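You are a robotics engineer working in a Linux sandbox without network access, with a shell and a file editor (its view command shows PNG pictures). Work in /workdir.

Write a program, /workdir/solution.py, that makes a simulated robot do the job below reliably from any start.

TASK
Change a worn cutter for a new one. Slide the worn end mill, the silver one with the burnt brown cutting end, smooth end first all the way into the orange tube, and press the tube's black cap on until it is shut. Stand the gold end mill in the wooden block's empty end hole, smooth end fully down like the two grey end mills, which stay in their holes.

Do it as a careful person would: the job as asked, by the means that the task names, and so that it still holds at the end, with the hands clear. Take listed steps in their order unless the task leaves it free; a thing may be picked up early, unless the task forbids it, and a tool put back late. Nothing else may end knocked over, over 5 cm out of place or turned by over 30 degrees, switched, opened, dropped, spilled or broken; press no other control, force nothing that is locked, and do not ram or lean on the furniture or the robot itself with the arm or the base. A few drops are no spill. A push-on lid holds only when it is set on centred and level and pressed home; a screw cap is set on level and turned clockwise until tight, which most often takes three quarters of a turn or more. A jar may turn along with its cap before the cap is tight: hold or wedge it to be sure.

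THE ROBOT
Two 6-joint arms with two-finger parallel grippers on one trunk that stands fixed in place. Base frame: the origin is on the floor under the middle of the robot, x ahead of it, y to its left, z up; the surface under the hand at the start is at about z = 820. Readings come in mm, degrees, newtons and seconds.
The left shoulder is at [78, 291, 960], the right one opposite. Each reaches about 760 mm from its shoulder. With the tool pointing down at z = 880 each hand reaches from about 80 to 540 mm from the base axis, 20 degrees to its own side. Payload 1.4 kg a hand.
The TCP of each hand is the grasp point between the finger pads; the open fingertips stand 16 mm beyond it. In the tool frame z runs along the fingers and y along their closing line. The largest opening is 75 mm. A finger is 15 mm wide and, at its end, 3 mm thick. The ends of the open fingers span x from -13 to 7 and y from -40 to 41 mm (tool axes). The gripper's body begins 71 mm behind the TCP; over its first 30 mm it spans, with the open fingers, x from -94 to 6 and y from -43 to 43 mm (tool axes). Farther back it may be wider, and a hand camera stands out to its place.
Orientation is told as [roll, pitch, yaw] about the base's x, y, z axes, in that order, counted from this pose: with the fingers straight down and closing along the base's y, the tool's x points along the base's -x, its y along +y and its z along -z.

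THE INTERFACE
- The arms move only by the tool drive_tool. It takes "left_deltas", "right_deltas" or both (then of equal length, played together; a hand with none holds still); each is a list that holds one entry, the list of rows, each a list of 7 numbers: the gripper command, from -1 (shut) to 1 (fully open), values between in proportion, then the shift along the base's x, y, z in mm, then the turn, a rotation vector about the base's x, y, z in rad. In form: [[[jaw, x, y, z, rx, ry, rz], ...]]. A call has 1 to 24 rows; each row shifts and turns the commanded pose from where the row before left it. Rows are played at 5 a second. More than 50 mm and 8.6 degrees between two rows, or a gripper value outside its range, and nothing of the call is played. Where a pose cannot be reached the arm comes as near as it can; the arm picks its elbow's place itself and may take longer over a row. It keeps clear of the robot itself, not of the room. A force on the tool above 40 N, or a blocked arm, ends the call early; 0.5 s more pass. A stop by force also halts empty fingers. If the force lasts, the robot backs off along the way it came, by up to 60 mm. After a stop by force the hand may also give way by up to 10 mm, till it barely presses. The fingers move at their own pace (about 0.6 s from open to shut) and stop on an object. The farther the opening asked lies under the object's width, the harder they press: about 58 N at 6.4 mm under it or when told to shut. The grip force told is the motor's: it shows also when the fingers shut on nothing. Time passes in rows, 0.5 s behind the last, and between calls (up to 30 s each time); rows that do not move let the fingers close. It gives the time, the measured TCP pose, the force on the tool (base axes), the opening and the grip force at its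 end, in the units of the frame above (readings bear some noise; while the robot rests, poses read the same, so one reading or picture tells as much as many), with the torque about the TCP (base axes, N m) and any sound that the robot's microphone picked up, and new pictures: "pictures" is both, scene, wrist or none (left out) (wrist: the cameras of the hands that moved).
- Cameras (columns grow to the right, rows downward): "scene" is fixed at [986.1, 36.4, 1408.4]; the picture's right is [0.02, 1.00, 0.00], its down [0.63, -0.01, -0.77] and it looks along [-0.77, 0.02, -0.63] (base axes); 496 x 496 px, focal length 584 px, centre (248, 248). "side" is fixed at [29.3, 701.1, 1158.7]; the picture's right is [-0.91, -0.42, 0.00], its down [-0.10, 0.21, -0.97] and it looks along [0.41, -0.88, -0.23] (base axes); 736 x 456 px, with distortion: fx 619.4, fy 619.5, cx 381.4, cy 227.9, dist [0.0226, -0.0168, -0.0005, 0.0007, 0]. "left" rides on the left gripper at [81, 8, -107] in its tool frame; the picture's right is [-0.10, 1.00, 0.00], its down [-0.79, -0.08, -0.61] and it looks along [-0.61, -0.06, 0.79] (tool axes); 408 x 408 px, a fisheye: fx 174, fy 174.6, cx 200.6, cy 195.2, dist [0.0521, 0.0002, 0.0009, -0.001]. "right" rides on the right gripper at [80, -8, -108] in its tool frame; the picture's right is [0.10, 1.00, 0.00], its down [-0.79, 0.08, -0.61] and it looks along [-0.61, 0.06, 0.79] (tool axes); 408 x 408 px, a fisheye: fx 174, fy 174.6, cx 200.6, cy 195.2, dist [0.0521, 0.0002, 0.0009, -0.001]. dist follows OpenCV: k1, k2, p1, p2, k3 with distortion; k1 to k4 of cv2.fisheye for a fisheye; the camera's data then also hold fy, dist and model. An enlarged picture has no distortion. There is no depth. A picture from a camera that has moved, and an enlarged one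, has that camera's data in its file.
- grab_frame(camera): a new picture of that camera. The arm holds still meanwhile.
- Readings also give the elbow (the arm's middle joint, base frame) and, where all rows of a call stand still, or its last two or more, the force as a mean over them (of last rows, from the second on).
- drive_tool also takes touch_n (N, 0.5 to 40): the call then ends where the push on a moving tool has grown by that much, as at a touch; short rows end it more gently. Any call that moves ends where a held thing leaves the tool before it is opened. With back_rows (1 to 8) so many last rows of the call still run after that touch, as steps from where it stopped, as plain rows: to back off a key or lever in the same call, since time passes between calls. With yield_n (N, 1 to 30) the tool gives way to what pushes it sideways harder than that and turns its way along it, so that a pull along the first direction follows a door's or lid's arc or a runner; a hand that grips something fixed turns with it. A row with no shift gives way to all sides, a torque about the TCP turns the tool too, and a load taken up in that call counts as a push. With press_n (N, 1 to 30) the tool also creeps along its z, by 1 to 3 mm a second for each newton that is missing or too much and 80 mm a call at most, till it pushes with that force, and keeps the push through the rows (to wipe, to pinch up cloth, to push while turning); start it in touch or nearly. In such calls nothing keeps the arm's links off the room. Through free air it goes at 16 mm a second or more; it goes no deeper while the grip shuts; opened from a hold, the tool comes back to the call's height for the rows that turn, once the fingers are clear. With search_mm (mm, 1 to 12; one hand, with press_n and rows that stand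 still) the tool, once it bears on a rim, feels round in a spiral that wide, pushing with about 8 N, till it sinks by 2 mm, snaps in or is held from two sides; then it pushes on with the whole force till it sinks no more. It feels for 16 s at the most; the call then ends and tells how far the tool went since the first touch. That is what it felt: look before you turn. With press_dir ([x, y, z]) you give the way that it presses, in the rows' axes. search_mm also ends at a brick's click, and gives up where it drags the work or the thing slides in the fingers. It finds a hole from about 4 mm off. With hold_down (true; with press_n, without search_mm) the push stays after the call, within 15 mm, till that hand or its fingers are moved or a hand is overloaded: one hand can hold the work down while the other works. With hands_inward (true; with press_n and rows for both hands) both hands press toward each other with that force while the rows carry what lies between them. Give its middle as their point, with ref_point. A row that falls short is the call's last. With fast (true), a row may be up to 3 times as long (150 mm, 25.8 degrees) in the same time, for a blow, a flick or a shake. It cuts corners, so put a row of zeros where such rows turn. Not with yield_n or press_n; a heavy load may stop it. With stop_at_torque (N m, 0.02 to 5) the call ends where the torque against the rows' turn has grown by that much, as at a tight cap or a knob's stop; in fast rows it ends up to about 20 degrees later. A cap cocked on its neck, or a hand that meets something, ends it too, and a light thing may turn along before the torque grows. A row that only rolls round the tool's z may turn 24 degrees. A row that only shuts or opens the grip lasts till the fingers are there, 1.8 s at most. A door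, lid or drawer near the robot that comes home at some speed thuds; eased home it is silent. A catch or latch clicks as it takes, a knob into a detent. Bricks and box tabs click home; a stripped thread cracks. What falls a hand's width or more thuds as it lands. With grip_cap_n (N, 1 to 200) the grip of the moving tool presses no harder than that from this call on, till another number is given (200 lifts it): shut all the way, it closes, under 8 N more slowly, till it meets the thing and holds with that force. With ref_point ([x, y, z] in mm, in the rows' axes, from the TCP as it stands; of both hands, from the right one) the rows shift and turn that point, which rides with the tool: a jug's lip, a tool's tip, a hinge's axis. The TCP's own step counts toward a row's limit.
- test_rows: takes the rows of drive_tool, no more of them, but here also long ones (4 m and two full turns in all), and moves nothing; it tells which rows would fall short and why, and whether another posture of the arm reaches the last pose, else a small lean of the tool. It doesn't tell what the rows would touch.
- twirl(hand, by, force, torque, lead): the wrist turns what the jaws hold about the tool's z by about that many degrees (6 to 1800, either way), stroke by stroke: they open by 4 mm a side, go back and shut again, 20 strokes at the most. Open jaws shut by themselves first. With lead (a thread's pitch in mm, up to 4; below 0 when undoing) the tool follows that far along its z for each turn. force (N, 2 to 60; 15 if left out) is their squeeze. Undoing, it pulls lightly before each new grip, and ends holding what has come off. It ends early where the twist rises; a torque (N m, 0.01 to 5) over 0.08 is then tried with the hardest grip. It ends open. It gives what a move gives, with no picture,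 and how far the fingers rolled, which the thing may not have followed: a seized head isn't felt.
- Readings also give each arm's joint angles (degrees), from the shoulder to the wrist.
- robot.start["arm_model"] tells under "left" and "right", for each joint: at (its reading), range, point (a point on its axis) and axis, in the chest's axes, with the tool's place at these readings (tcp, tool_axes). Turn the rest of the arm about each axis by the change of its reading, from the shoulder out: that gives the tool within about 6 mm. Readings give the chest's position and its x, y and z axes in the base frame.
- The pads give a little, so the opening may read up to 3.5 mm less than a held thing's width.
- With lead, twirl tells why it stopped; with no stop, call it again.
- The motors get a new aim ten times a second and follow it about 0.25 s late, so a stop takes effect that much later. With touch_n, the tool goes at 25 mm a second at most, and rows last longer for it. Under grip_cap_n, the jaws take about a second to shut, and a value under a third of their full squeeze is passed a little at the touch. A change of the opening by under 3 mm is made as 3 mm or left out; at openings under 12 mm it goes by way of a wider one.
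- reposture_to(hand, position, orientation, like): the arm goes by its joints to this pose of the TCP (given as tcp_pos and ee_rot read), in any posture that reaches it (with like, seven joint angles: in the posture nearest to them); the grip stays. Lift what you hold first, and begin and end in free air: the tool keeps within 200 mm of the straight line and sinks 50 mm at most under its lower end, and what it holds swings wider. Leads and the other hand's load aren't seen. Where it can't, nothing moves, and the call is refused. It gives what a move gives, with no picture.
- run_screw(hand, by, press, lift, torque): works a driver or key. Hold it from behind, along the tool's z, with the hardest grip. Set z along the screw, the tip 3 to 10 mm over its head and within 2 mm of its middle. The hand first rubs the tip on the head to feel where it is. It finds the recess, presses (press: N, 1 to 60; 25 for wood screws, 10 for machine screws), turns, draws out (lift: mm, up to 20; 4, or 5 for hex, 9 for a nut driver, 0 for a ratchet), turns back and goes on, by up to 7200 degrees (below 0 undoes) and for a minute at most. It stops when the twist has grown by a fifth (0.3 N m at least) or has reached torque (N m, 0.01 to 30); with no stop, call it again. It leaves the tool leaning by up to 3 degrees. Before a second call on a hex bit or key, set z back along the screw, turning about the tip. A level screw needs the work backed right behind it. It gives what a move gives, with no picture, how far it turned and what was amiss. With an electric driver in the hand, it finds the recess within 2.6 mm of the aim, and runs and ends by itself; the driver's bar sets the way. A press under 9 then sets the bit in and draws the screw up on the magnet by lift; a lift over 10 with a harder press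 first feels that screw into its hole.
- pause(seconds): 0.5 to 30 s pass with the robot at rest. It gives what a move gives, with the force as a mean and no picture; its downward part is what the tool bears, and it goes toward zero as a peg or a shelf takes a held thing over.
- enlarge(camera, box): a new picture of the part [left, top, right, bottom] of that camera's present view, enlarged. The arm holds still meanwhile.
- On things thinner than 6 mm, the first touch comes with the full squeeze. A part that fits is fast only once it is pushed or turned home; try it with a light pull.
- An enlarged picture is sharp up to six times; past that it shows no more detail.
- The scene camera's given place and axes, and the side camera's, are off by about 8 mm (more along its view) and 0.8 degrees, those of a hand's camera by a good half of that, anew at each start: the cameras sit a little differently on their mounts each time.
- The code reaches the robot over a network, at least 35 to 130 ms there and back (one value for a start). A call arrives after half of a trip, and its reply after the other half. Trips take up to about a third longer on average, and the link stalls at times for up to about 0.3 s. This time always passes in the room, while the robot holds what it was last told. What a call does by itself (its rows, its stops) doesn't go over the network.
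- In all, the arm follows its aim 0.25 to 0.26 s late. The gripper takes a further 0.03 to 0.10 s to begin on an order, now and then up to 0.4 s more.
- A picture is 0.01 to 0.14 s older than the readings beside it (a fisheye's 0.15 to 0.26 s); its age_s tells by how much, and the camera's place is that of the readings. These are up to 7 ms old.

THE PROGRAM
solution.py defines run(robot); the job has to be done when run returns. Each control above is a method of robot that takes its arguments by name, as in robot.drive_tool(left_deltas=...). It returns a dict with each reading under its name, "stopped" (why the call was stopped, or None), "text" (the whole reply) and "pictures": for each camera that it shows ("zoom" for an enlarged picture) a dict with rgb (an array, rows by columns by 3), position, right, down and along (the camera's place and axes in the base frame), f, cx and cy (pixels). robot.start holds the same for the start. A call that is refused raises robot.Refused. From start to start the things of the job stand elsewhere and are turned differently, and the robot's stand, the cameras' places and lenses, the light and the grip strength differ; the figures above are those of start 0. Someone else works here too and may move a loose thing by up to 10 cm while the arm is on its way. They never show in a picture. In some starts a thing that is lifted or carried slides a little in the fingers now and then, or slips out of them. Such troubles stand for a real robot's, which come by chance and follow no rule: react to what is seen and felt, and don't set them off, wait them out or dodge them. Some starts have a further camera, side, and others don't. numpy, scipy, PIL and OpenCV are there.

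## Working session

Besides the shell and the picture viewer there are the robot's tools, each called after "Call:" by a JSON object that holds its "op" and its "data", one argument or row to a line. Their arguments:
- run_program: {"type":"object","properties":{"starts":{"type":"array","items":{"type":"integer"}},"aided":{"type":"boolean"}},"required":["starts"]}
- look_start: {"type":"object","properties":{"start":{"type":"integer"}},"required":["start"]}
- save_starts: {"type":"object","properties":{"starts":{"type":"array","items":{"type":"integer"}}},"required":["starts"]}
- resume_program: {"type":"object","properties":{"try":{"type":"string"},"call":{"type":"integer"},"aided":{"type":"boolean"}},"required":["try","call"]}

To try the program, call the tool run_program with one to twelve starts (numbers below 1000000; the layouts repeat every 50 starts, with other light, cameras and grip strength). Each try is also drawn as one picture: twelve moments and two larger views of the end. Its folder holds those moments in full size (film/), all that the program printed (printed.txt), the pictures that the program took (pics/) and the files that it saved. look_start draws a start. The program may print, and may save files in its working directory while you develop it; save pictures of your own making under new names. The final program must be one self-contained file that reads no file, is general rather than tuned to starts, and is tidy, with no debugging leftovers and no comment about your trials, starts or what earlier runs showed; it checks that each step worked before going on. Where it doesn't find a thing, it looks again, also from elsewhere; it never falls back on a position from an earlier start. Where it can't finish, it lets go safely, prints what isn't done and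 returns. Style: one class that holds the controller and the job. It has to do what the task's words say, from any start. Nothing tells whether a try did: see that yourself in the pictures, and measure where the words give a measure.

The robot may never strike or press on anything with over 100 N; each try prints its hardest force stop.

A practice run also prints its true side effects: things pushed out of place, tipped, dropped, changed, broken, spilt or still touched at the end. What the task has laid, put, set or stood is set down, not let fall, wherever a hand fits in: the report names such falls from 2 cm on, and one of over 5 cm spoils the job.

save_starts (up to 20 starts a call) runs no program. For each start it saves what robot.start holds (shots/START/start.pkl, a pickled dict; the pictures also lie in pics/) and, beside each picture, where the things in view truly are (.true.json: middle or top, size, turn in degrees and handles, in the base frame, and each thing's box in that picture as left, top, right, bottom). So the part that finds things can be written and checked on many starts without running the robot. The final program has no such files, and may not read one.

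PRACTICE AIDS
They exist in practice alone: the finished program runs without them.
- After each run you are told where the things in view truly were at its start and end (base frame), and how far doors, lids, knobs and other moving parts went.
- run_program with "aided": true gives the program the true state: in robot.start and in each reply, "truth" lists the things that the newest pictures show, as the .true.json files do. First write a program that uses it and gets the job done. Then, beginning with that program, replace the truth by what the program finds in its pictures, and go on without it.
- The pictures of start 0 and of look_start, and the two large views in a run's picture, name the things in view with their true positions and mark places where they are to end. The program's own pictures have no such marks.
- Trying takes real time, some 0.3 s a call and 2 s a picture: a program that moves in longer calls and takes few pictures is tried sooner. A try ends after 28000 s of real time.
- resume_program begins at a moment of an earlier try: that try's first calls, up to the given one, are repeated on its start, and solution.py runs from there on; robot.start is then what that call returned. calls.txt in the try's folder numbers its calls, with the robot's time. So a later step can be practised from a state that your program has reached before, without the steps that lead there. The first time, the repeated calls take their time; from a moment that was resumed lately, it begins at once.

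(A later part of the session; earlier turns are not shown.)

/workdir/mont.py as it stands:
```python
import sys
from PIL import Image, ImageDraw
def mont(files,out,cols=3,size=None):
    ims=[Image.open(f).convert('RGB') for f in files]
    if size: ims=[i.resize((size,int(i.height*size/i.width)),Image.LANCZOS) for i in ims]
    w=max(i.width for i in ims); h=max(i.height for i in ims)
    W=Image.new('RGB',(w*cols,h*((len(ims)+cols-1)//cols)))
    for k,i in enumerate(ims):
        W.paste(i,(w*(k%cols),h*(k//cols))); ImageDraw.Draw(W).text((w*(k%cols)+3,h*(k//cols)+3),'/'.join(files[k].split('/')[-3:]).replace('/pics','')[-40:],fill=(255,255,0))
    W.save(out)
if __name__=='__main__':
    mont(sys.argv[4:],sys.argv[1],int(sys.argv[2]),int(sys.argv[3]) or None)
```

View /workdir/a.png

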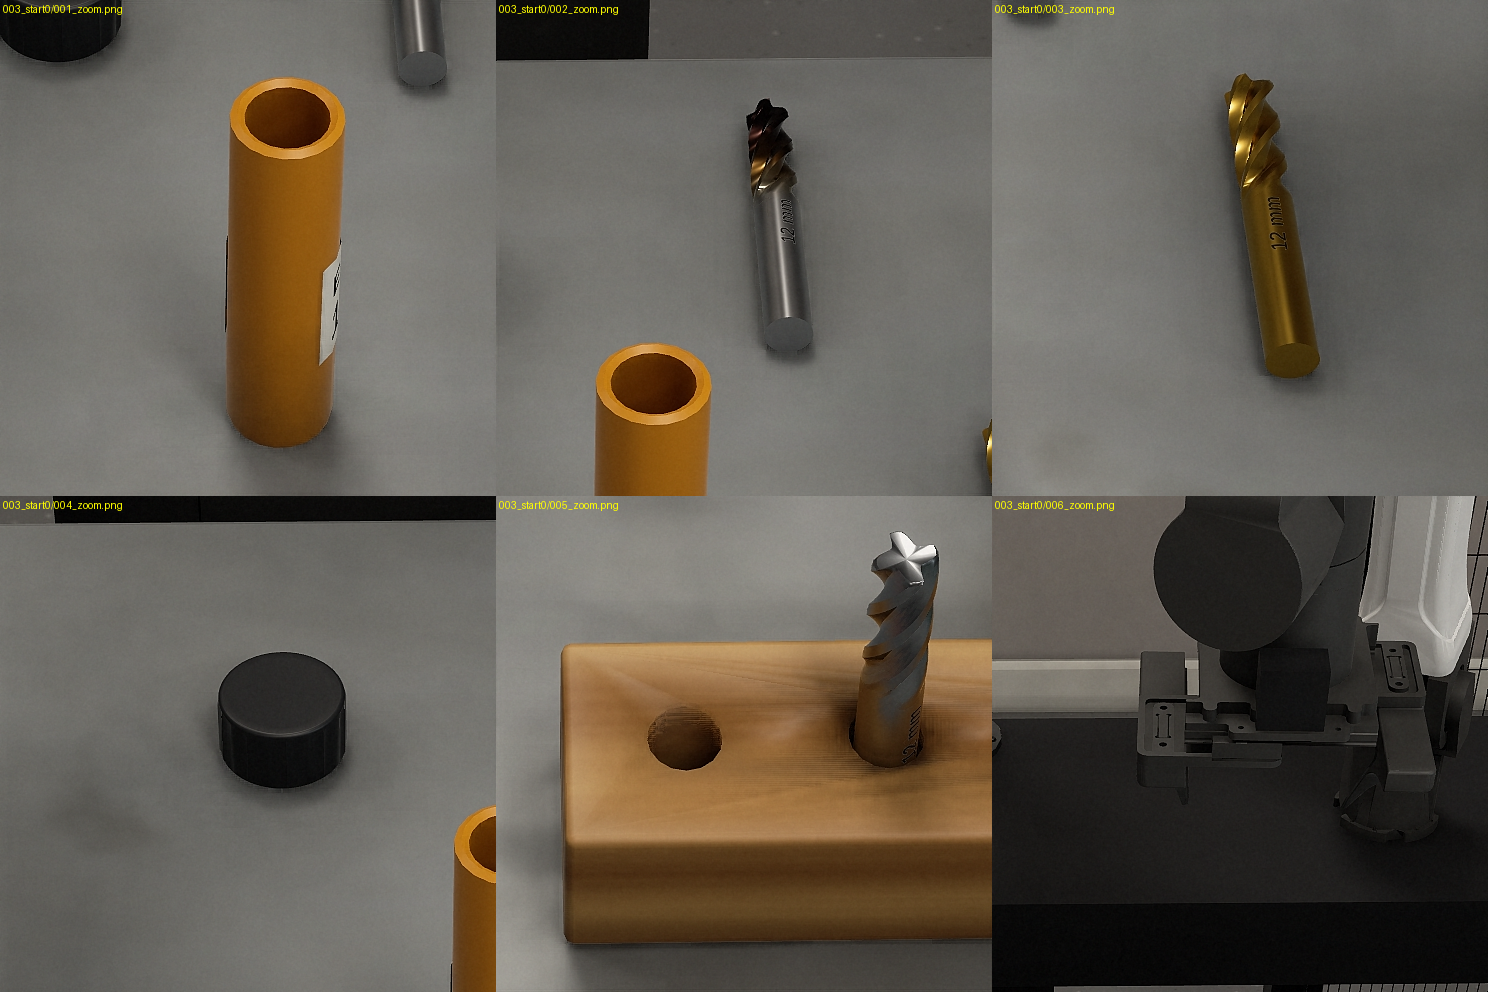

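View /workdir/b.png

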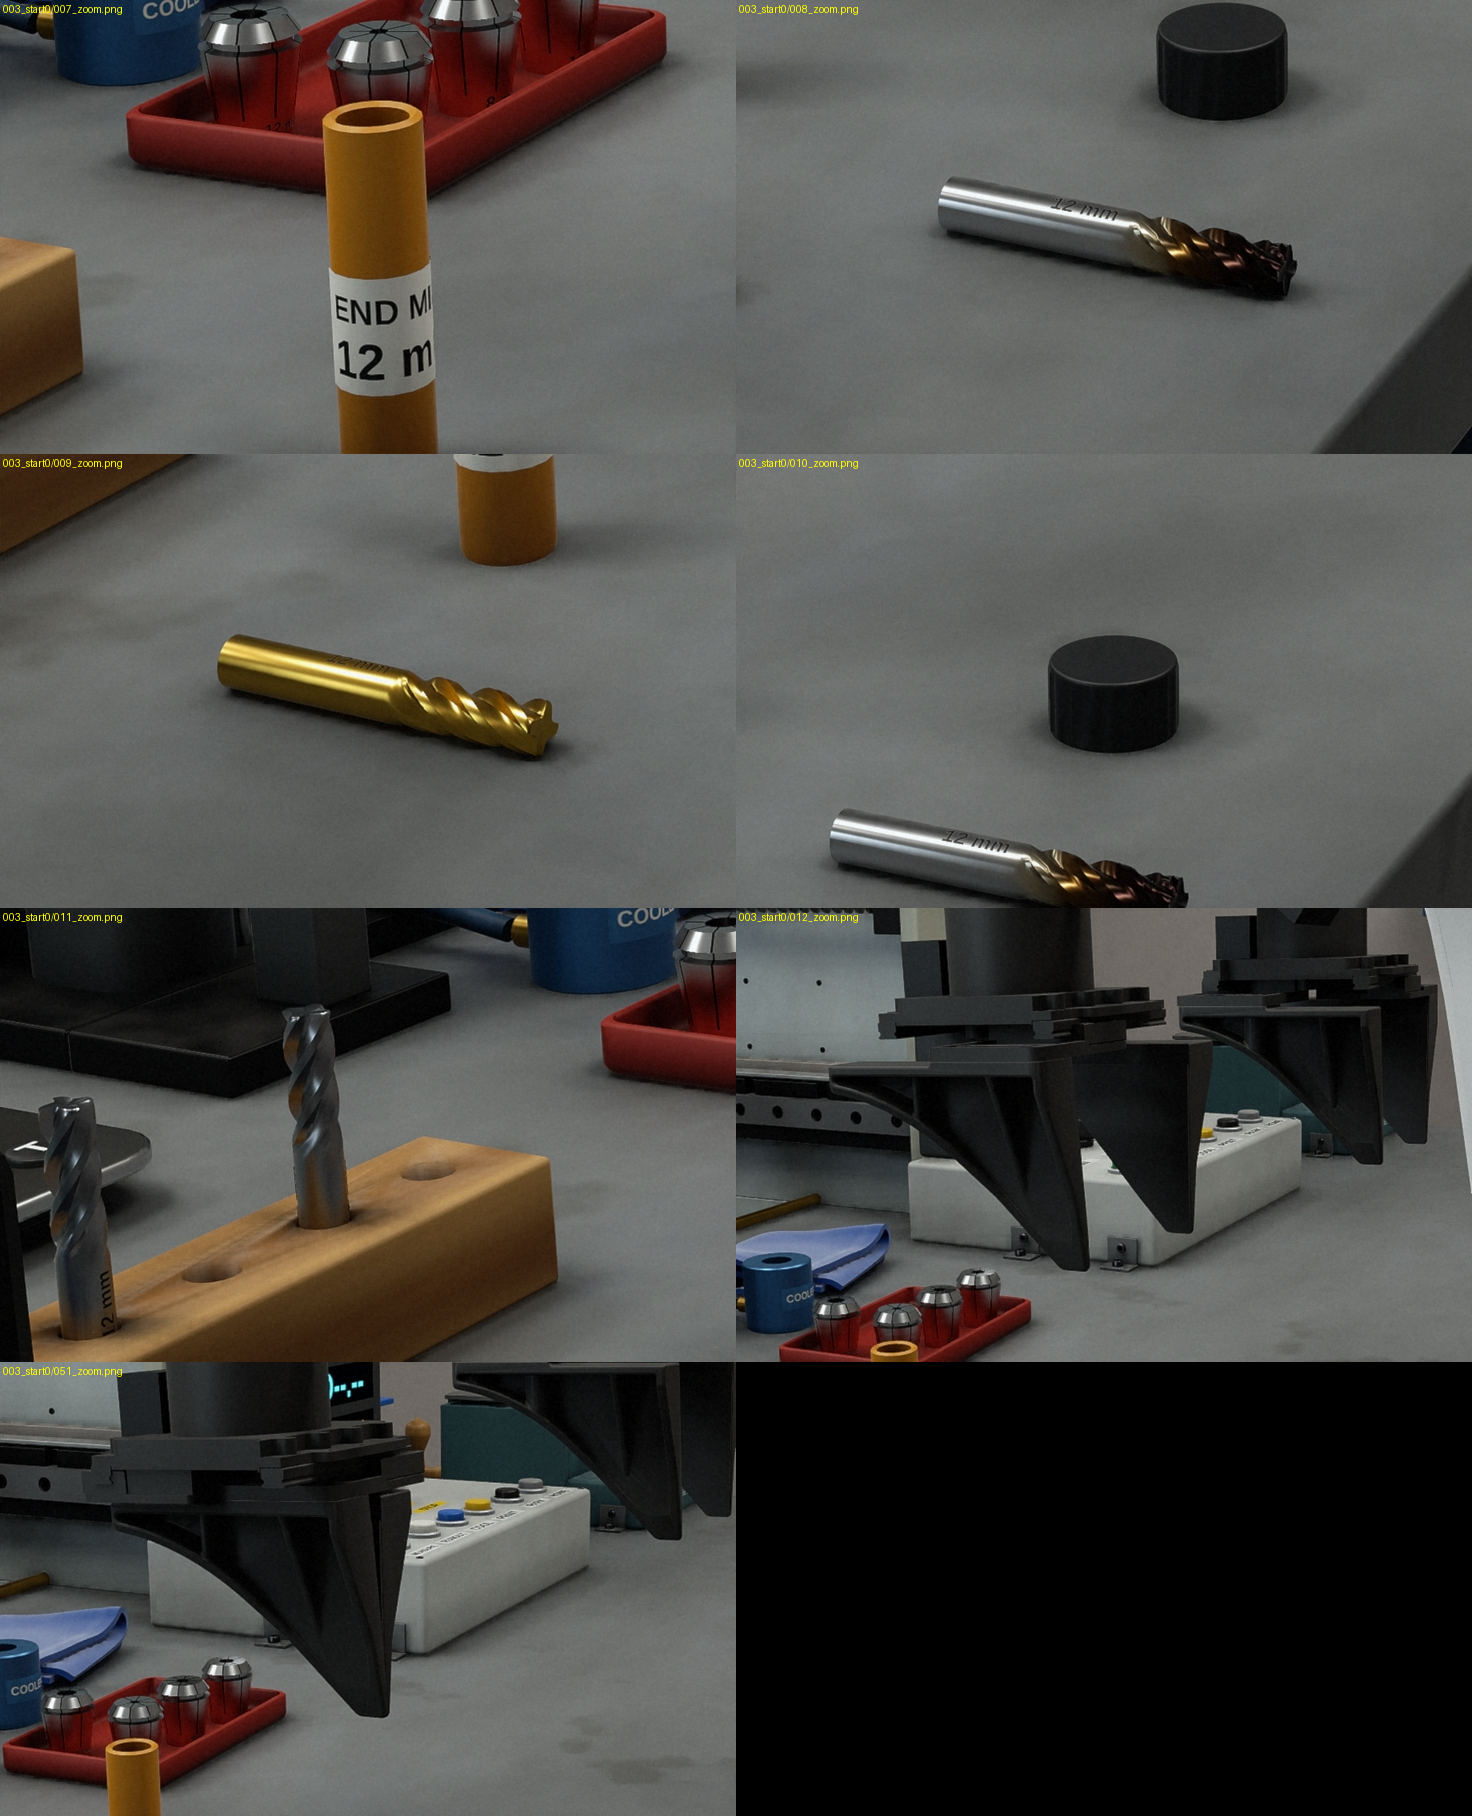

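View /workdir/c.png

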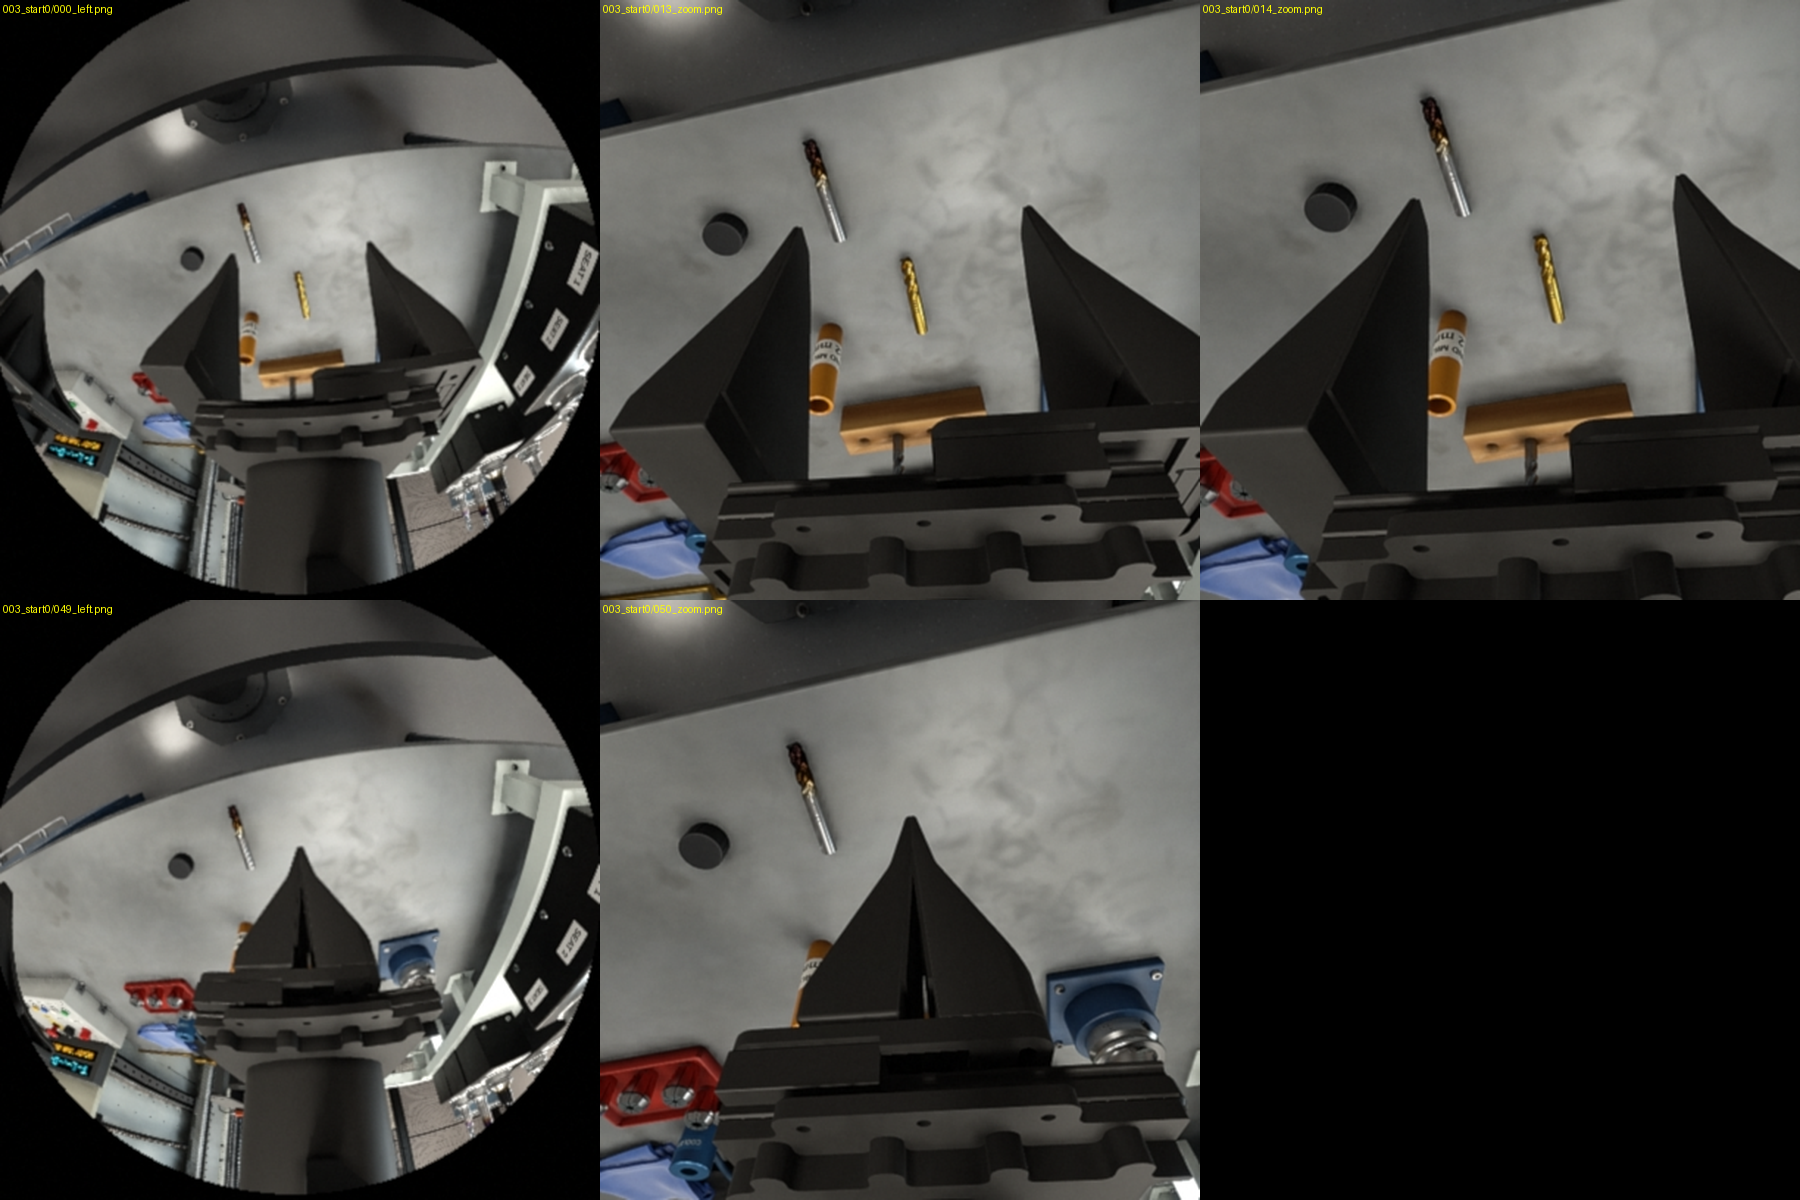

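```bash
cd /workdir; cat > kin.py <<'E'
import numpy as np, pickle
from scipy.spatial.transform import Rotation as Rot
def fk_model(m,q):
    R=np.eye(3); t=np.zeros(3); pts=[]
    for a,p,ax,qq in zip(m['at'],m['point'],m['axis'],q):
        p=np.array(p); ax=np.array(ax,float)
        pts.append(R@p+t)
        if not ax.any(): continue
        r=Rot.from_rotvec(ax/np.linalg.norm(ax)*np.radians(qq-a)).as_matrix()
        t=t+R@(p-r@p); R=R@r
    return R@np.array(m['tcp'])+t+[0,0,960], R@np.array(m['tool_axes']).T, np.array(pts)+[0,0,960]
if __name__=='__main__':
    np.set_printoptions(precision=2,suppress=True)
    for s in (0,4,28):
        d=pickle.load(open(f'shots/{s}/start.pkl','rb'))
        for h in ('left','right'):
            m=d['arm_model'][h]
            p,R,pts=fk_model(m,[0,0,0,90,90,90,0]); print(s,h,p,R.round(3).tolist()); print(pts.tolist().__repr__()[:0],pts.round(1).tolist())
            p,R,pts=fk_model(m,[0,0,0,90,90,100,0]); print('  j5+10 z',R[:,2]); p,R,pts=fk_model(m,[0,0,0,90,90,90,10]); print('  j6+10 x',R[:,0]);p,R,pts=fk_model(m,[10,0,0,90,90,90,0]); print('  j1+10 x',R[:,0])
E
python3 kin.py; python3 - <<'E'
import pickle,numpy as np
for s in range(0,30,3):
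    d=pickle.load(open(f'/workdir/shots/{s}/start.pkl','rb'))
    for h in ('left','right'):
        m=d['arm_model'][h]; R=np.array(m['tool_axes']).T; p=d['pictures'][h]
        print(s,h,(R.T@(p['position']-np.array(d[h+'_tcp_pos']))).round(1),(R.T@p['along']).round(3),(R.T@p['right']).round(3),p['f'],p['cx'],p['cy'],p['rgb'].shape,p.get('model'),p.get('dist'))
    p=d['pictures']['scene']; print('  scene',p['rgb'].shape,p.get('model'),p.get('dist'),p['cx'],p['cy']); p=d['pictures']['side']; print('  side',p['rgb'].shape,p['position'],p['along'])
E
```

```text
0 left [ 281.02  299.94 1043.68] [[-1.0, 0.0, 0.0], [0.0, 1.0, -0.0], [-0.0, -0.0, -1.0]]
 [[60.0, 300.0, 919.1], [80.0, 299.9, 960.0], [80.0, 299.9, 960.0], [80.0, 299.9, 1224.0], [325.0, 299.9, 1284.0], [364.5, 299.9, 1210.1], [324.9, 300.0, 1174.7]]
  j5+10 z [ 0.    0.17 -0.98]
  j6+10 x [-0.98 -0.17  0.  ]
  j1+10 x [-0.98  0.17 -0.  ]
0 right [ 280.97 -299.95 1043.74] [[-1.0, -0.0, -0.0], [-0.0, 1.0, -0.0], [0.0, -0.0, -1.0]]
 [[60.0, -300.0, 919.1], [80.0, -300.0, 960.0], [80.0, -300.0, 960.0], [80.0, -300.0, 1224.0], [325.0, -299.9, 1284.0], [364.5, -300.0, 1210.0], [324.9, -300.0, 1174.7]]
  j5+10 z [-0.   -0.17 -0.98]
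  j6+10 x [-0.98  0.17  0.  ]
  j1+10 x [-0.98 -0.17  0.  ]
4 left [ 280.99  300.01 1043.71] [[-1.0, 0.0, -0.0], [0.0, 1.0, 0.0], [0.0, 0.0, -1.0]]
 [[60.0, 300.0, 919.1], [80.0, 300.0, 960.0], [80.0, 300.0, 960.0], [80.0, 300.0, 1224.0], [325.0, 299.9, 1284.0], [364.6, 300.0, 1209.9], [325.0, 300.0, 1174.7]]
  j5+10 z [-0.    0.17 -0.98]
  j6+10 x [-0.98 -0.17  0.  ]
  j1+10 x [-0.98  0.17  0.  ]
4 right [ 280.97 -300.01 1043.68] [[-1.0, 0.0, -0.0], [0.0, 1.0, -0.0], [0.0, -0.0, -1.0]]
 [[60.0, -300.0, 919.1], [80.0, -300.0, 960.0], [80.0, -300.0, 960.0], [80.1, -299.9, 1224.0], [325.1, -299.9, 1284.0], [364.5, -300.0, 1210.0], [325.0, -300.0, 1174.7]]
  j5+10 z [-0.   -0.17 -0.98]
  j6+10 x [-0.98  0.17  0.  ]
  j1+10 x [-0.98 -0.17  0.  ]
28 left [ 281.02  300.   1043.75] [[-1.0, 0.0, -0.0], [0.0, 1.0, -0.0], [-0.0, -0.0, -1.0]]
 [[60.0, 300.0, 919.1], [80.0, 300.0, 960.0], [80.0, 300.0, 960.0], [80.0, 300.0, 1224.0], [325.0, 300.0, 1284.1], [364.5, 300.0, 1210.0], [325.0, 300.0, 1174.7]]
  j5+10 z [-0.    0.17 -0.98]
  j6+10 x [-0.98 -0.17 -0.  ]
  j1+10 x [-0.98  0.17 -0.  ]
28 right [ 281.02 -299.99 1043.73] [[-1.0, 0.0, -0.0], [-0.0, 1.0, -0.0], [0.0, -0.0, -1.0]]
 [[60.0, -300.0, 919.1], [80.0, -300.0, 960.0], [80.0, -300.0, 960.0], [80.0, -299.9, 1224.0], [325.0, -300.0, 1283.9], [364.5, -299.9, 1210.0], [325.0, -300.0, 1174.6]]
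  j5+10 z [-0.   -0.17 -0.98]
  j6+10 x [-0.98  0.17  0.  ]
  j1+10 x [-0.98 -0.17  0.  ]
0 left [  81.3    8.3 -106.5] [-0.609 -0.059  0.791] [-0.097  0.995 -0.   ] 174.0 200.6 195.2 (408, 408, 3) fisheye [ 0.0521  0.0002  0.0009 -0.001 ]
0 right [  79.6   -7.7 -107.5] [-0.609  0.061  0.791] [ 0.098  0.995 -0.001] 174.0 200.6 195.2 (408, 408, 3) fisheye [ 0.0521  0.0002  0.0009 -0.001 ]
  scene (496, 496, 3) None None 248.0 248.0
  side (456, 736, 3) [  29.3  701.1 1158.7] [ 0.4064 -0.8842 -0.2302]
3 left [  79.7    8.1 -107.2] [-0.608 -0.06   0.792] [-0.097  0.995  0.001] 174.0 200.6 195.2 (408, 408, 3) fisheye [ 0.0521  0.0002  0.0009 -0.001 ]
3 right [  79.6   -7.8 -107.7] [-0.608  0.059  0.792] [0.098 0.995 0.001] 174.0 200.6 195.2 (408, 408, 3) fisheye [ 0.0521  0.0002  0.0009 -0.001 ]
  scene (496, 496, 3) None None 248.0 248.0
  side (456, 736, 3) [ 941.2  451.3 1170.2] [-0.7509 -0.5838 -0.3086]
6 left [  80.1    7.4 -107.2] [-0.609 -0.062  0.79 ] [-0.099  0.995  0.002] 174.0 200.6 195.2 (408, 408, 3) fisheye [ 0.0521  0.0002  0.0009 -0.001 ]
6 right [  80.5   -7.9 -106.8] [-0.609  0.058  0.791] [0.096 0.995 0.001] 174.0 200.6 195.2 (408, 408, 3) fisheye [ 0.0521  0.0002  0.0009 -0.001 ]
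  scene (496, 496, 3) None None 248.0 248.0
  side (456, 736, 3) [ 258.1 -538.9 1252.3] [ 0.278   0.8782 -0.3892]
9 left [  79.4    7.6 -106.9] [-0.609 -0.059  0.791] [-0.098  0.995 -0.001] 174.0 200.6 195.2 (408, 408, 3) fisheye [ 0.0521  0.0002  0.0009 -0.001 ]
9 right [  79.9   -7.8 -107.6] [-0.609  0.061  0.791] [ 0.098  0.995 -0.001] 174.0 200.6 195.2 (408, 408, 3) fisheye [ 0.0521  0.0002  0.0009 -0.001 ]
  scene (496, 496, 3) None None 248.0 248.0
  side (456, 736, 3) [1081.5 -273.9 1195.8] [-0.8604  0.3684 -0.352 ]
12 left [  79.4    7.7 -107.1] [-0.609 -0.059  0.791] [-0.099  0.995 -0.002] 174.0 200.6 195.2 (408, 408, 3) fisheye [ 0.0521  0.0002  0.0009 -0.001 ]
12 right [  79.9   -7.8 -107.7] [-0.609  0.06   0.791] [ 0.096  0.995 -0.002] 174.0 200.6 195.2 (408, 408, 3) fisheye [ 0.0521  0.0002  0.0009 -0.001 ]
  scene (496, 496, 3) None None 248.0 248.0
  side (456, 736, 3) [ 987.2 -444.9 1249.4] [-0.6853  0.595  -0.4199]
15 left [  79.2    7.6 -106.7] [-0.61  -0.059  0.79 ] [-0.097  0.995 -0.001] 174.0 200.6 195.2 (408, 408, 3) fisheye [ 0.0521  0.0002  0.0009 -0.001 ]
15 right [  79.7   -8.2 -107.5] [-0.61  0.06  0.79] [ 0.097  0.995 -0.001] 174.0 200.6 195.2 (408, 408, 3) fisheye [ 0.0521  0.0002  0.0009 -0.001 ]
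  scene (496, 496, 3) None None 248.0 248.0
  side (456, 736, 3) [ 396.4 -690.2 1117.8] [-0.0526  0.9831 -0.1755]
18 left [  79.8    7.7 -107.2] [-0.609 -0.059  0.791] [-0.097  0.995 -0.001] 174.0 200.6 195.2 (408, 408, 3) fisheye [ 0.0521  0.0002  0.0009 -0.001 ]
18 right [  79.9   -7.8 -107.7] [-0.609  0.061  0.791] [ 0.098  0.995 -0.001] 174.0 200.6 195.2 (408, 408, 3) fisheye [ 0.0521  0.0002  0.0009 -0.001 ]
  scene (496, 496, 3) None None 248.0 248.0
  side (456, 736, 3) [1073.2 -164.1 1288.6] [-0.8404  0.2186 -0.496 ]
21 left [  79.9    7.5 -106.9] [-0.609 -0.061  0.791] [-0.098  0.995  0.001] 174.0 200.6 195.2 (408, 408, 3) fisheye [ 0.0521  0.0002  0.0009 -0.001 ]
21 right [  80.    -7.9 -107.9] [-0.609  0.059  0.791] [0.097 0.995 0.001] 174.0 200.6 195.2 (408, 408, 3) fisheye [ 0.0521  0.0002  0.0009 -0.001 ]
  scene (496, 496, 3) None None 248.0 248.0
  side (456, 736, 3) [1129.3  320.7 1187.7] [-0.8772 -0.3396 -0.3395]
24 left [  79.8    8.4 -106.4] [-0.609 -0.059  0.791] [-0.097  0.995 -0.001] 174.0 200.6 195.2 (408, 408, 3) fisheye [ 0.0521  0.0002  0.0009 -0.001 ]
24 right [  79.6   -7.5 -107.7] [-0.609  0.06   0.791] [ 0.097  0.995 -0.001] 174.0 200.6 195.2 (408, 408, 3) fisheye [ 0.0521  0.0002  0.0009 -0.001 ]
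  scene (496, 496, 3) None None 248.0 248.0
  side (456, 736, 3) [ 207.6 -728.4 1171.9] [ 0.2326  0.9414 -0.2443]
27 left [  80.     7.7 -107. ] [-0.608 -0.06   0.791] [-0.097  0.995  0.001] 174.0 200.6 195.2 (408, 408, 3) fisheye [ 0.0521  0.0002  0.0009 -0.001 ]
27 right [  79.9   -7.5 -107.7] [-0.608  0.059  0.792] [0.099 0.995 0.001] 174.0 200.6 195.2 (408, 408, 3) fisheye [ 0.0521  0.0002  0.0009 -0.001 ]
  scene (496, 496, 3) None None 248.0 248.0
  side (456, 736, 3) [ -56.7  573.8 1155.3] [ 0.5332 -0.8121 -0.2371]
```

```bash
cd /workdir; cat > kin2.py <<'E'
import numpy as np
from scipy.spatial.transform import Rotation as Rot
R0=np.diag([-1.,1,-1])
def rz(a): c,s=np.cos(np.radians(a)),np.sin(np.radians(a)); return np.array([[c,-s,0],[s,c,0],[0,0,1]])
def ry(a): c,s=np.cos(np.radians(a)),np.sin(np.radians(a)); return np.array([[c,0,s],[0,1,0],[-s,0,c]])
def rx(a): c,s=np.cos(np.radians(a)),np.sin(np.radians(a)); return np.array([[1,0,0],[0,c,-s],[0,s,c]])
def pose(head,tilt):
    "camera behind (at -head), tool leaning toward head by tilt"
    return rz(head)@ry(-tilt)@R0
LIM=np.array([[-148,173],[-88,118],[2,175],[-88,88],[2,178],[-118,118]])
def ik(side,p,R):
    W=np.array(p)-R@[44,0,166.3]-[60,300*side,960]
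    psi=np.degrees(np.arctan2(W[1],W[0]))
    M=rz(-psi)@R@R0
    b=np.degrees(np.arcsin(-M[1,2])); P=np.degrees(np.arctan2(M[0,2],M[2,2])); c=np.degrees(np.arctan2(M[1,0],M[1,1]))
    r=np.hypot(W[0],W[1])-20+74*np.sin(np.radians(P)); h=W[2]+74*np.cos(np.radians(P))
    L1,L2=264,np.hypot(245,60); d=np.hypot(r,h)
    ce=(d*d-L1*L1-L2*L2)/(2*L1*L2)
    if abs(ce)>1: return None,-(d-L1-L2)
    e=np.arccos(ce); j2=np.degrees(np.arctan2(r,h)-np.arctan2(L2*np.sin(e),L1+L2*np.cos(e))); j3=np.degrees(e)+13.76
    q=np.array([-side*psi,j2,j3,180+P-j2-j3,90+side*b,side*c])
    return q,min((q-LIM[:,0]).min(),(LIM[:,1]-q).min(),np.degrees(e)-15)
if __name__=='__main__':
    np.set_printoptions(precision=0,suppress=True)
    print(ik(1,[295,159.5,1024],Rot.from_euler('xyz',[-.2,-.9,-.1],degrees=True).as_matrix()@R0),ik(-1,[264.7,-71,1023.3],Rot.from_euler('xyz',[-.4,-.5,.2],degrees=True).as_matrix()@R0))
    print('insertion B')
    for p in ([720,-37,900],[720,-37,950],[720,63,950],[620,-37,900],[564,-56,920],[564,-56,1010],[380,66,920],[380,66,1010],[427,-185,920],[427,-185,1010]):
        for side in (1,-1):
            h=np.degrees(np.arctan2(p[1]-300*side,p[0]-60))
            print(p,side,[(t,ik(side,p,pose(h,t))) for t in (55,65)])
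    print('A pick')
    for p in ([344,100,835],[444,0,835],[559,50,835],[559,150,835]):
        for side in (1,-1):
            print(p,side,[(t,round(ik(side,p,pose(0,t))[1])) for t in (0,10,20,30,40)], 'B', [(t,ik(side,np.array(p)-[35,0,0],pose(180,-t))[0]) for t in (0,30)])
    print('B pick by smooth direction')
    for p in ([380,180,835],[420,200,835],[450,150,835],[400,100,835]):
        for tilt in (25,35):
            print(p,tilt,[(h,round(ik(1,p,pose(h+180,-tilt))[1])) for h in range(-180,180,15) if ik(1,p,pose(h+180,-tilt))[1]>5])
        for tilt in (0,20):
            print('   A',tilt,[(h,round(ik(1,p,pose(h,tilt))[1])) for h in range(-180,180,15) if ik(1,p,pose(h,tilt))[1]>5])
E
python3 kin2.py
```

```text
(array([27.,  9., 85., 85., 90., 27.]), np.float64(2.5952181579995965)) (array([43., 15., 77., 87., 91., 43.]), np.float64(0.5276847520958938))
insertion B
[720, -37, 900] 1 [(55, (None, np.float64(-44.890444307633686))), (65, (None, np.float64(-11.944047130196566)))]
[720, -37, 900] -1 [(55, (None, np.float64(-14.974785982948049))), (65, (array([22., 66., 44.,  5., 90.,  0.]), np.float64(15.573975377512948)))]
[720, -37, 950] 1 [(55, (None, np.float64(-57.13133442767747))), (65, (None, np.float64(-21.925085667817314)))]
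[720, -37, 950] -1 [(55, (None, np.float64(-27.889084416914272))), (65, (array([22., 65., 34., 16., 90.,  0.]), np.float64(4.798782174020943)))]
[720, 63, 950] 1 [(55, (None, np.float64(-19.115266357693542))), (65, (array([20., 61., 43., 12., 90.,  0.]), np.float64(14.121660290486727)))]
[720, 63, 950] -1 [(55, (None, np.float64(-68.81327569433682))), (65, (None, np.float64(-33.743946025491994)))]
[620, -37, 900] 1 [(55, (array([31., 54., 59., 12., 90.,  0.]), np.float64(30.668847749856035))), (65, (array([ 31.,  49.,  76., -10.,  90.,  -0.]), np.float64(47.252855606370915)))]
[620, -37, 900] -1 [(55, (array([25., 45., 76.,  4., 90.,  0.]), np.float64(47.235294097548845))), (65, (array([ 25.,  42.,  89., -16.,  90.,   0.]), np.float64(60.69612634489414)))]
[564, -56, 920] 1 [(55, (array([35., 43., 74.,  8., 90.,  0.]), np.float64(45.48855192434098))), (65, (array([ 35.,  39.,  88., -13.,  90.,  -0.]), np.float64(59.64770228242074)))]
[564, -56, 920] -1 [(55, (array([26., 31., 95., -1., 90., -0.]), np.float64(66.23946680606217))), (65, (array([ 26.,  28., 107., -20.,  90.,  -0.]), np.float64(67.95452296718737)))]
[564, -56, 1010] 1 [(55, (array([35., 41., 57., 27., 90.,  0.]), np.float64(27.747741618420136))), (65, (array([35., 34., 76.,  5., 90., -0.]), np.float64(47.44104281290826)))]
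[564, -56, 1010] -1 [(55, (array([26., 26., 81., 18., 90., -0.]), np.float64(51.79283204254715))), (65, (array([26., 21., 95., -1., 90., -0.]), np.float64(66.60364642893163)))]
[380, 66, 920] 1 [(55, (array([ 36.,  -2., 137., -10.,  90.,   0.]), np.float64(37.772194375166436))), (65, (array([ 36.,  -3., 147., -29.,  90.,   0.]), np.float64(27.774391017602625)))]
[380, 66, 920] -1 [(55, (array([ 49.,  16., 116.,  -7.,  90.,  -0.]), np.float64(58.824786088687375))), (65, (array([ 49.,  15., 127., -26.,  90.,  -0.]), np.float64(48.371427643061594)))]
[380, 66, 1010] 1 [(55, (array([ 36., -10., 122.,  13.,  90.,   0.]), np.float64(53.19785200934989))), (65, (array([ 36., -15., 133.,  -3.,  90.,   0.]), np.float64(41.89867492577457)))]
[380, 66, 1010] -1 [(55, (array([ 49.,  10., 102.,  13.,  90.,  -0.]), np.float64(72.77325495021599))), (65, (array([ 49.,   5., 115.,  -5.,  90.,  -0.]), np.float64(60.24572774225369)))]
[427, -185, 920] 1 [(55, (array([53., 41., 78.,  6., 90., -0.]), np.float64(49.10827475080039))), (65, (array([ 53.,  38.,  91., -14.,  90.,  -0.]), np.float64(62.73156736521764)))]
[427, -185, 920] -1 [(55, (array([ 17.,  -5., 140., -10.,  90.,   0.]), np.float64(35.308764126439115))), (65, (array([ 17.,  -6., 150., -28.,  90.,  -0.]), np.float64(25.32053593688181)))]
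[427, -185, 1010] 1 [(55, (array([53., 39., 61., 25., 90., -0.]), np.float64(32.2794137195691))), (65, (array([53., 32., 80.,  4., 90., -0.]), np.float64(50.77004854134326)))]
[427, -185, 1010] -1 [(55, (array([ 17., -12., 124.,  14.,  90.,   0.]), np.float64(51.05441535571731))), (65, (array([ 17., -18., 135.,  -3.,  90.,  -0.]), np.float64(39.8772282487208)))]
A pick
[344, 100, 835] 1 [(0, 38), (10, 49), (20, 57), (30, 48), (40, 39)] B [(0, array([  44.,   13.,  125.,   42.,   90., -136.])), (30, array([  57.,    7.,  147.,    9.,  115., -126.]))]
[344, 100, 835] -1 [(0, 2), (10, 24), (20, 35), (30, 46), (40, 53)] B [(0, array([  63.,   45.,   75.,   60.,   90., -117.])), (30, array([  72.,   40.,   95.,   35.,  118., -110.]))]
[444, 0, 835] 1 [(0, -10), (10, 26), (20, 42), (30, 57), (40, 61)] B [(0, array([  45.,   40.,   83.,   56.,   90., -135.])), (30, array([  53.,   31.,  112.,   18.,  113., -131.]))]
[444, 0, 835] -1 [(0, -10), (10, 26), (20, 42), (30, 57), (40, 61)] B [(0, array([  45.,   40.,   83.,   56.,   90., -135.])), (30, array([  53.,   31.,  112.,   18.,  113., -131.]))]
[559, 50, 835] 1 [(0, -73), (10, -36), (20, -7), (30, 30), (40, 48)] B [(0, array([  31.,   56.,   55.,   69.,   90., -149.])), (30, array([  36.,   39.,  100.,   17.,  107., -148.]))]
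[559, 50, 835] -1 [(0, -120), (10, -86), (20, -52), (30, -17), (40, 14)] B [(0, None), (30, array([  46.,   52.,   74.,   32.,  111., -139.]))]
[559, 150, 835] 1 [(0, -39), (10, 0), (20, 30), (30, 50), (40, 65)] B [(0, array([  20.,   44.,   76.,   59.,   90., -160.])), (30, array([  24.,   30.,  116.,    7.,  102., -159.]))]
[559, 150, 835] -1 [(0, -179), (10, -148), (20, -116), (30, -85), (40, -54)] B [(0, None), (30, None)]
B pick by smooth direction
[380, 180, 835] 25 [(-180, 5), (-165, 9), (-150, 16), (-135, 23), (-120, 32), (-105, 42), (-90, 26), (-75, 9), (45, 22), (60, 38), (75, 34), (90, 25), (105, 17), (120, 11), (135, 6)]
[380, 180, 835] 35 [(-135, 15), (-120, 26), (-105, 39), (-90, 30), (-75, 12), (30, 6), (45, 26), (60, 43), (75, 29), (90, 18), (105, 7)]
   A 0 [(-135, 11), (-120, 26), (-105, 41), (-90, 40), (-75, 39), (-60, 39), (-45, 38), (-30, 38), (-15, 37), (0, 38), (15, 38), (30, 39), (45, 40), (60, 41), (75, 30), (90, 15)]
   A 20 [(-120, 15), (-105, 31), (-90, 47), (-75, 55), (-60, 56), (-45, 54), (-30, 53), (-15, 53), (0, 54), (15, 55), (30, 56), (45, 50), (60, 35), (75, 19)]
[420, 200, 835] 25 [(-150, 7), (-135, 15), (-120, 25), (-105, 35), (-90, 30), (-75, 13), (45, 14), (60, 31), (75, 34), (90, 24), (105, 14), (120, 6)]
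[420, 200, 835] 35 [(-120, 18), (-105, 32), (-90, 34), (-75, 16), (45, 17), (60, 35), (75, 31), (90, 17)]
   A 0 [(-120, 20), (-105, 35), (-90, 37), (-75, 36), (-60, 35), (-45, 34), (-30, 33), (-15, 33), (0, 33), (15, 34), (30, 35), (45, 36), (60, 37), (75, 34), (90, 19)]
   A 20 [(-120, 10), (-105, 26), (-90, 42), (-75, 50), (-60, 55), (-45, 59), (-30, 62), (-15, 62), (0, 62), (15, 59), (30, 55), (45, 50), (60, 41), (75, 25), (90, 9)]
[450, 150, 835] 25 [(-135, 9), (-120, 22), (-105, 34), (-90, 22), (45, 18), (60, 35), (75, 24), (90, 12)]
[450, 150, 835] 35 [(-120, 15), (-105, 32), (-90, 25), (-75, 6), (45, 21), (60, 35), (75, 18)]
   A 0 [(-135, 10), (-120, 25), (-105, 32), (-90, 30), (-75, 29), (-60, 27), (-45, 26), (-30, 26), (-15, 26), (0, 26), (15, 27), (30, 29), (45, 30), (60, 32), (75, 28), (90, 13)]
   A 20 [(-120, 16), (-105, 32), (-90, 41), (-75, 47), (-60, 52), (-45, 56), (-30, 58), (-15, 58), (0, 57), (15, 53), (30, 48), (45, 42), (60, 35), (75, 19)]
[400, 100, 835] 25 [(-150, 11), (-135, 21), (-120, 33), (-105, 29), (-90, 12), (30, 13), (45, 30), (60, 32), (75, 21), (90, 10)]
[400, 100, 835] 35 [(-135, 14), (-120, 29), (-105, 33), (-90, 14), (30, 15), (45, 34), (60, 28), (75, 13)]
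   A 0 [(-135, 20), (-120, 35), (-105, 35), (-90, 33), (-75, 32), (-60, 31), (-45, 30), (-30, 30), (-15, 30), (0, 31), (15, 32), (30, 33), (45, 35), (60, 34), (75, 19)]
   A 20 [(-135, 10), (-120, 26), (-105, 41), (-90, 48), (-75, 53), (-60, 57), (-45, 60), (-30, 61), (-15, 60), (0, 57), (15, 53), (30, 48), (45, 41), (60, 25), (75, 9)]
```

```bash
cd /workdir; python3 mont.py a.png 3 640 shots/{1,4,6,9,10,12,14,15,24,28,21,18}/pics/000_side.png; python3 - <<'E'
import json,glob
th={}
for s,(dx,dy) in {0:(0,0),2:(100,0),4:(100,-50),5:(100,-50),6:(100,-50),18:(50,-50),21:(100,0),23:(50,-50),28:(0,-50),1:(0,-100)}.items():
    for f in glob.glob(f'/workdir/shots/{s}/pics/*.true.json'):
        for t in json.load(open(f))['things']:
            if 'centre' in t and 'mill' not in t['name']:
                c=t['centre']; th[(t['name'],round(c[0]-dx),round(c[1]-dy),c[2])]=t['size']
for k in sorted(th): print(k,th[k])
E
```

```text
('collet', 626, -244, 844.0) [33.0, 31.0, 40.0]
('collet', 626, -192, 844.0) [33.0, 31.0, 40.0]
('collet', 626, -140, 844.0) [33.0, 31.0, 40.0]
('collet', 676, -140, 844.0) [33.0, 31.0, 40.0]
('collet chuck', 620, 320, 882.0) [63.0, 63.0, 98.0]
('collet nut', 620, 320, 927.0) [50.0, 50.0, 22.0]
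('collet tray', 650, -190, 829.0) [170.0, 110.0, 18.0]
('tool holder', 362, 503, 1087.0) [63.0, 63.0, 159.0]
('tool holder', 449, 511, 1082.0) [63.0, 63.0, 148.0]
('tool holder', 554, 517, 1090.0) [63.0, 63.0, 164.0]
('tube cap', 360, 10, 829.0) [32.0, 32.0, 18.0]
```

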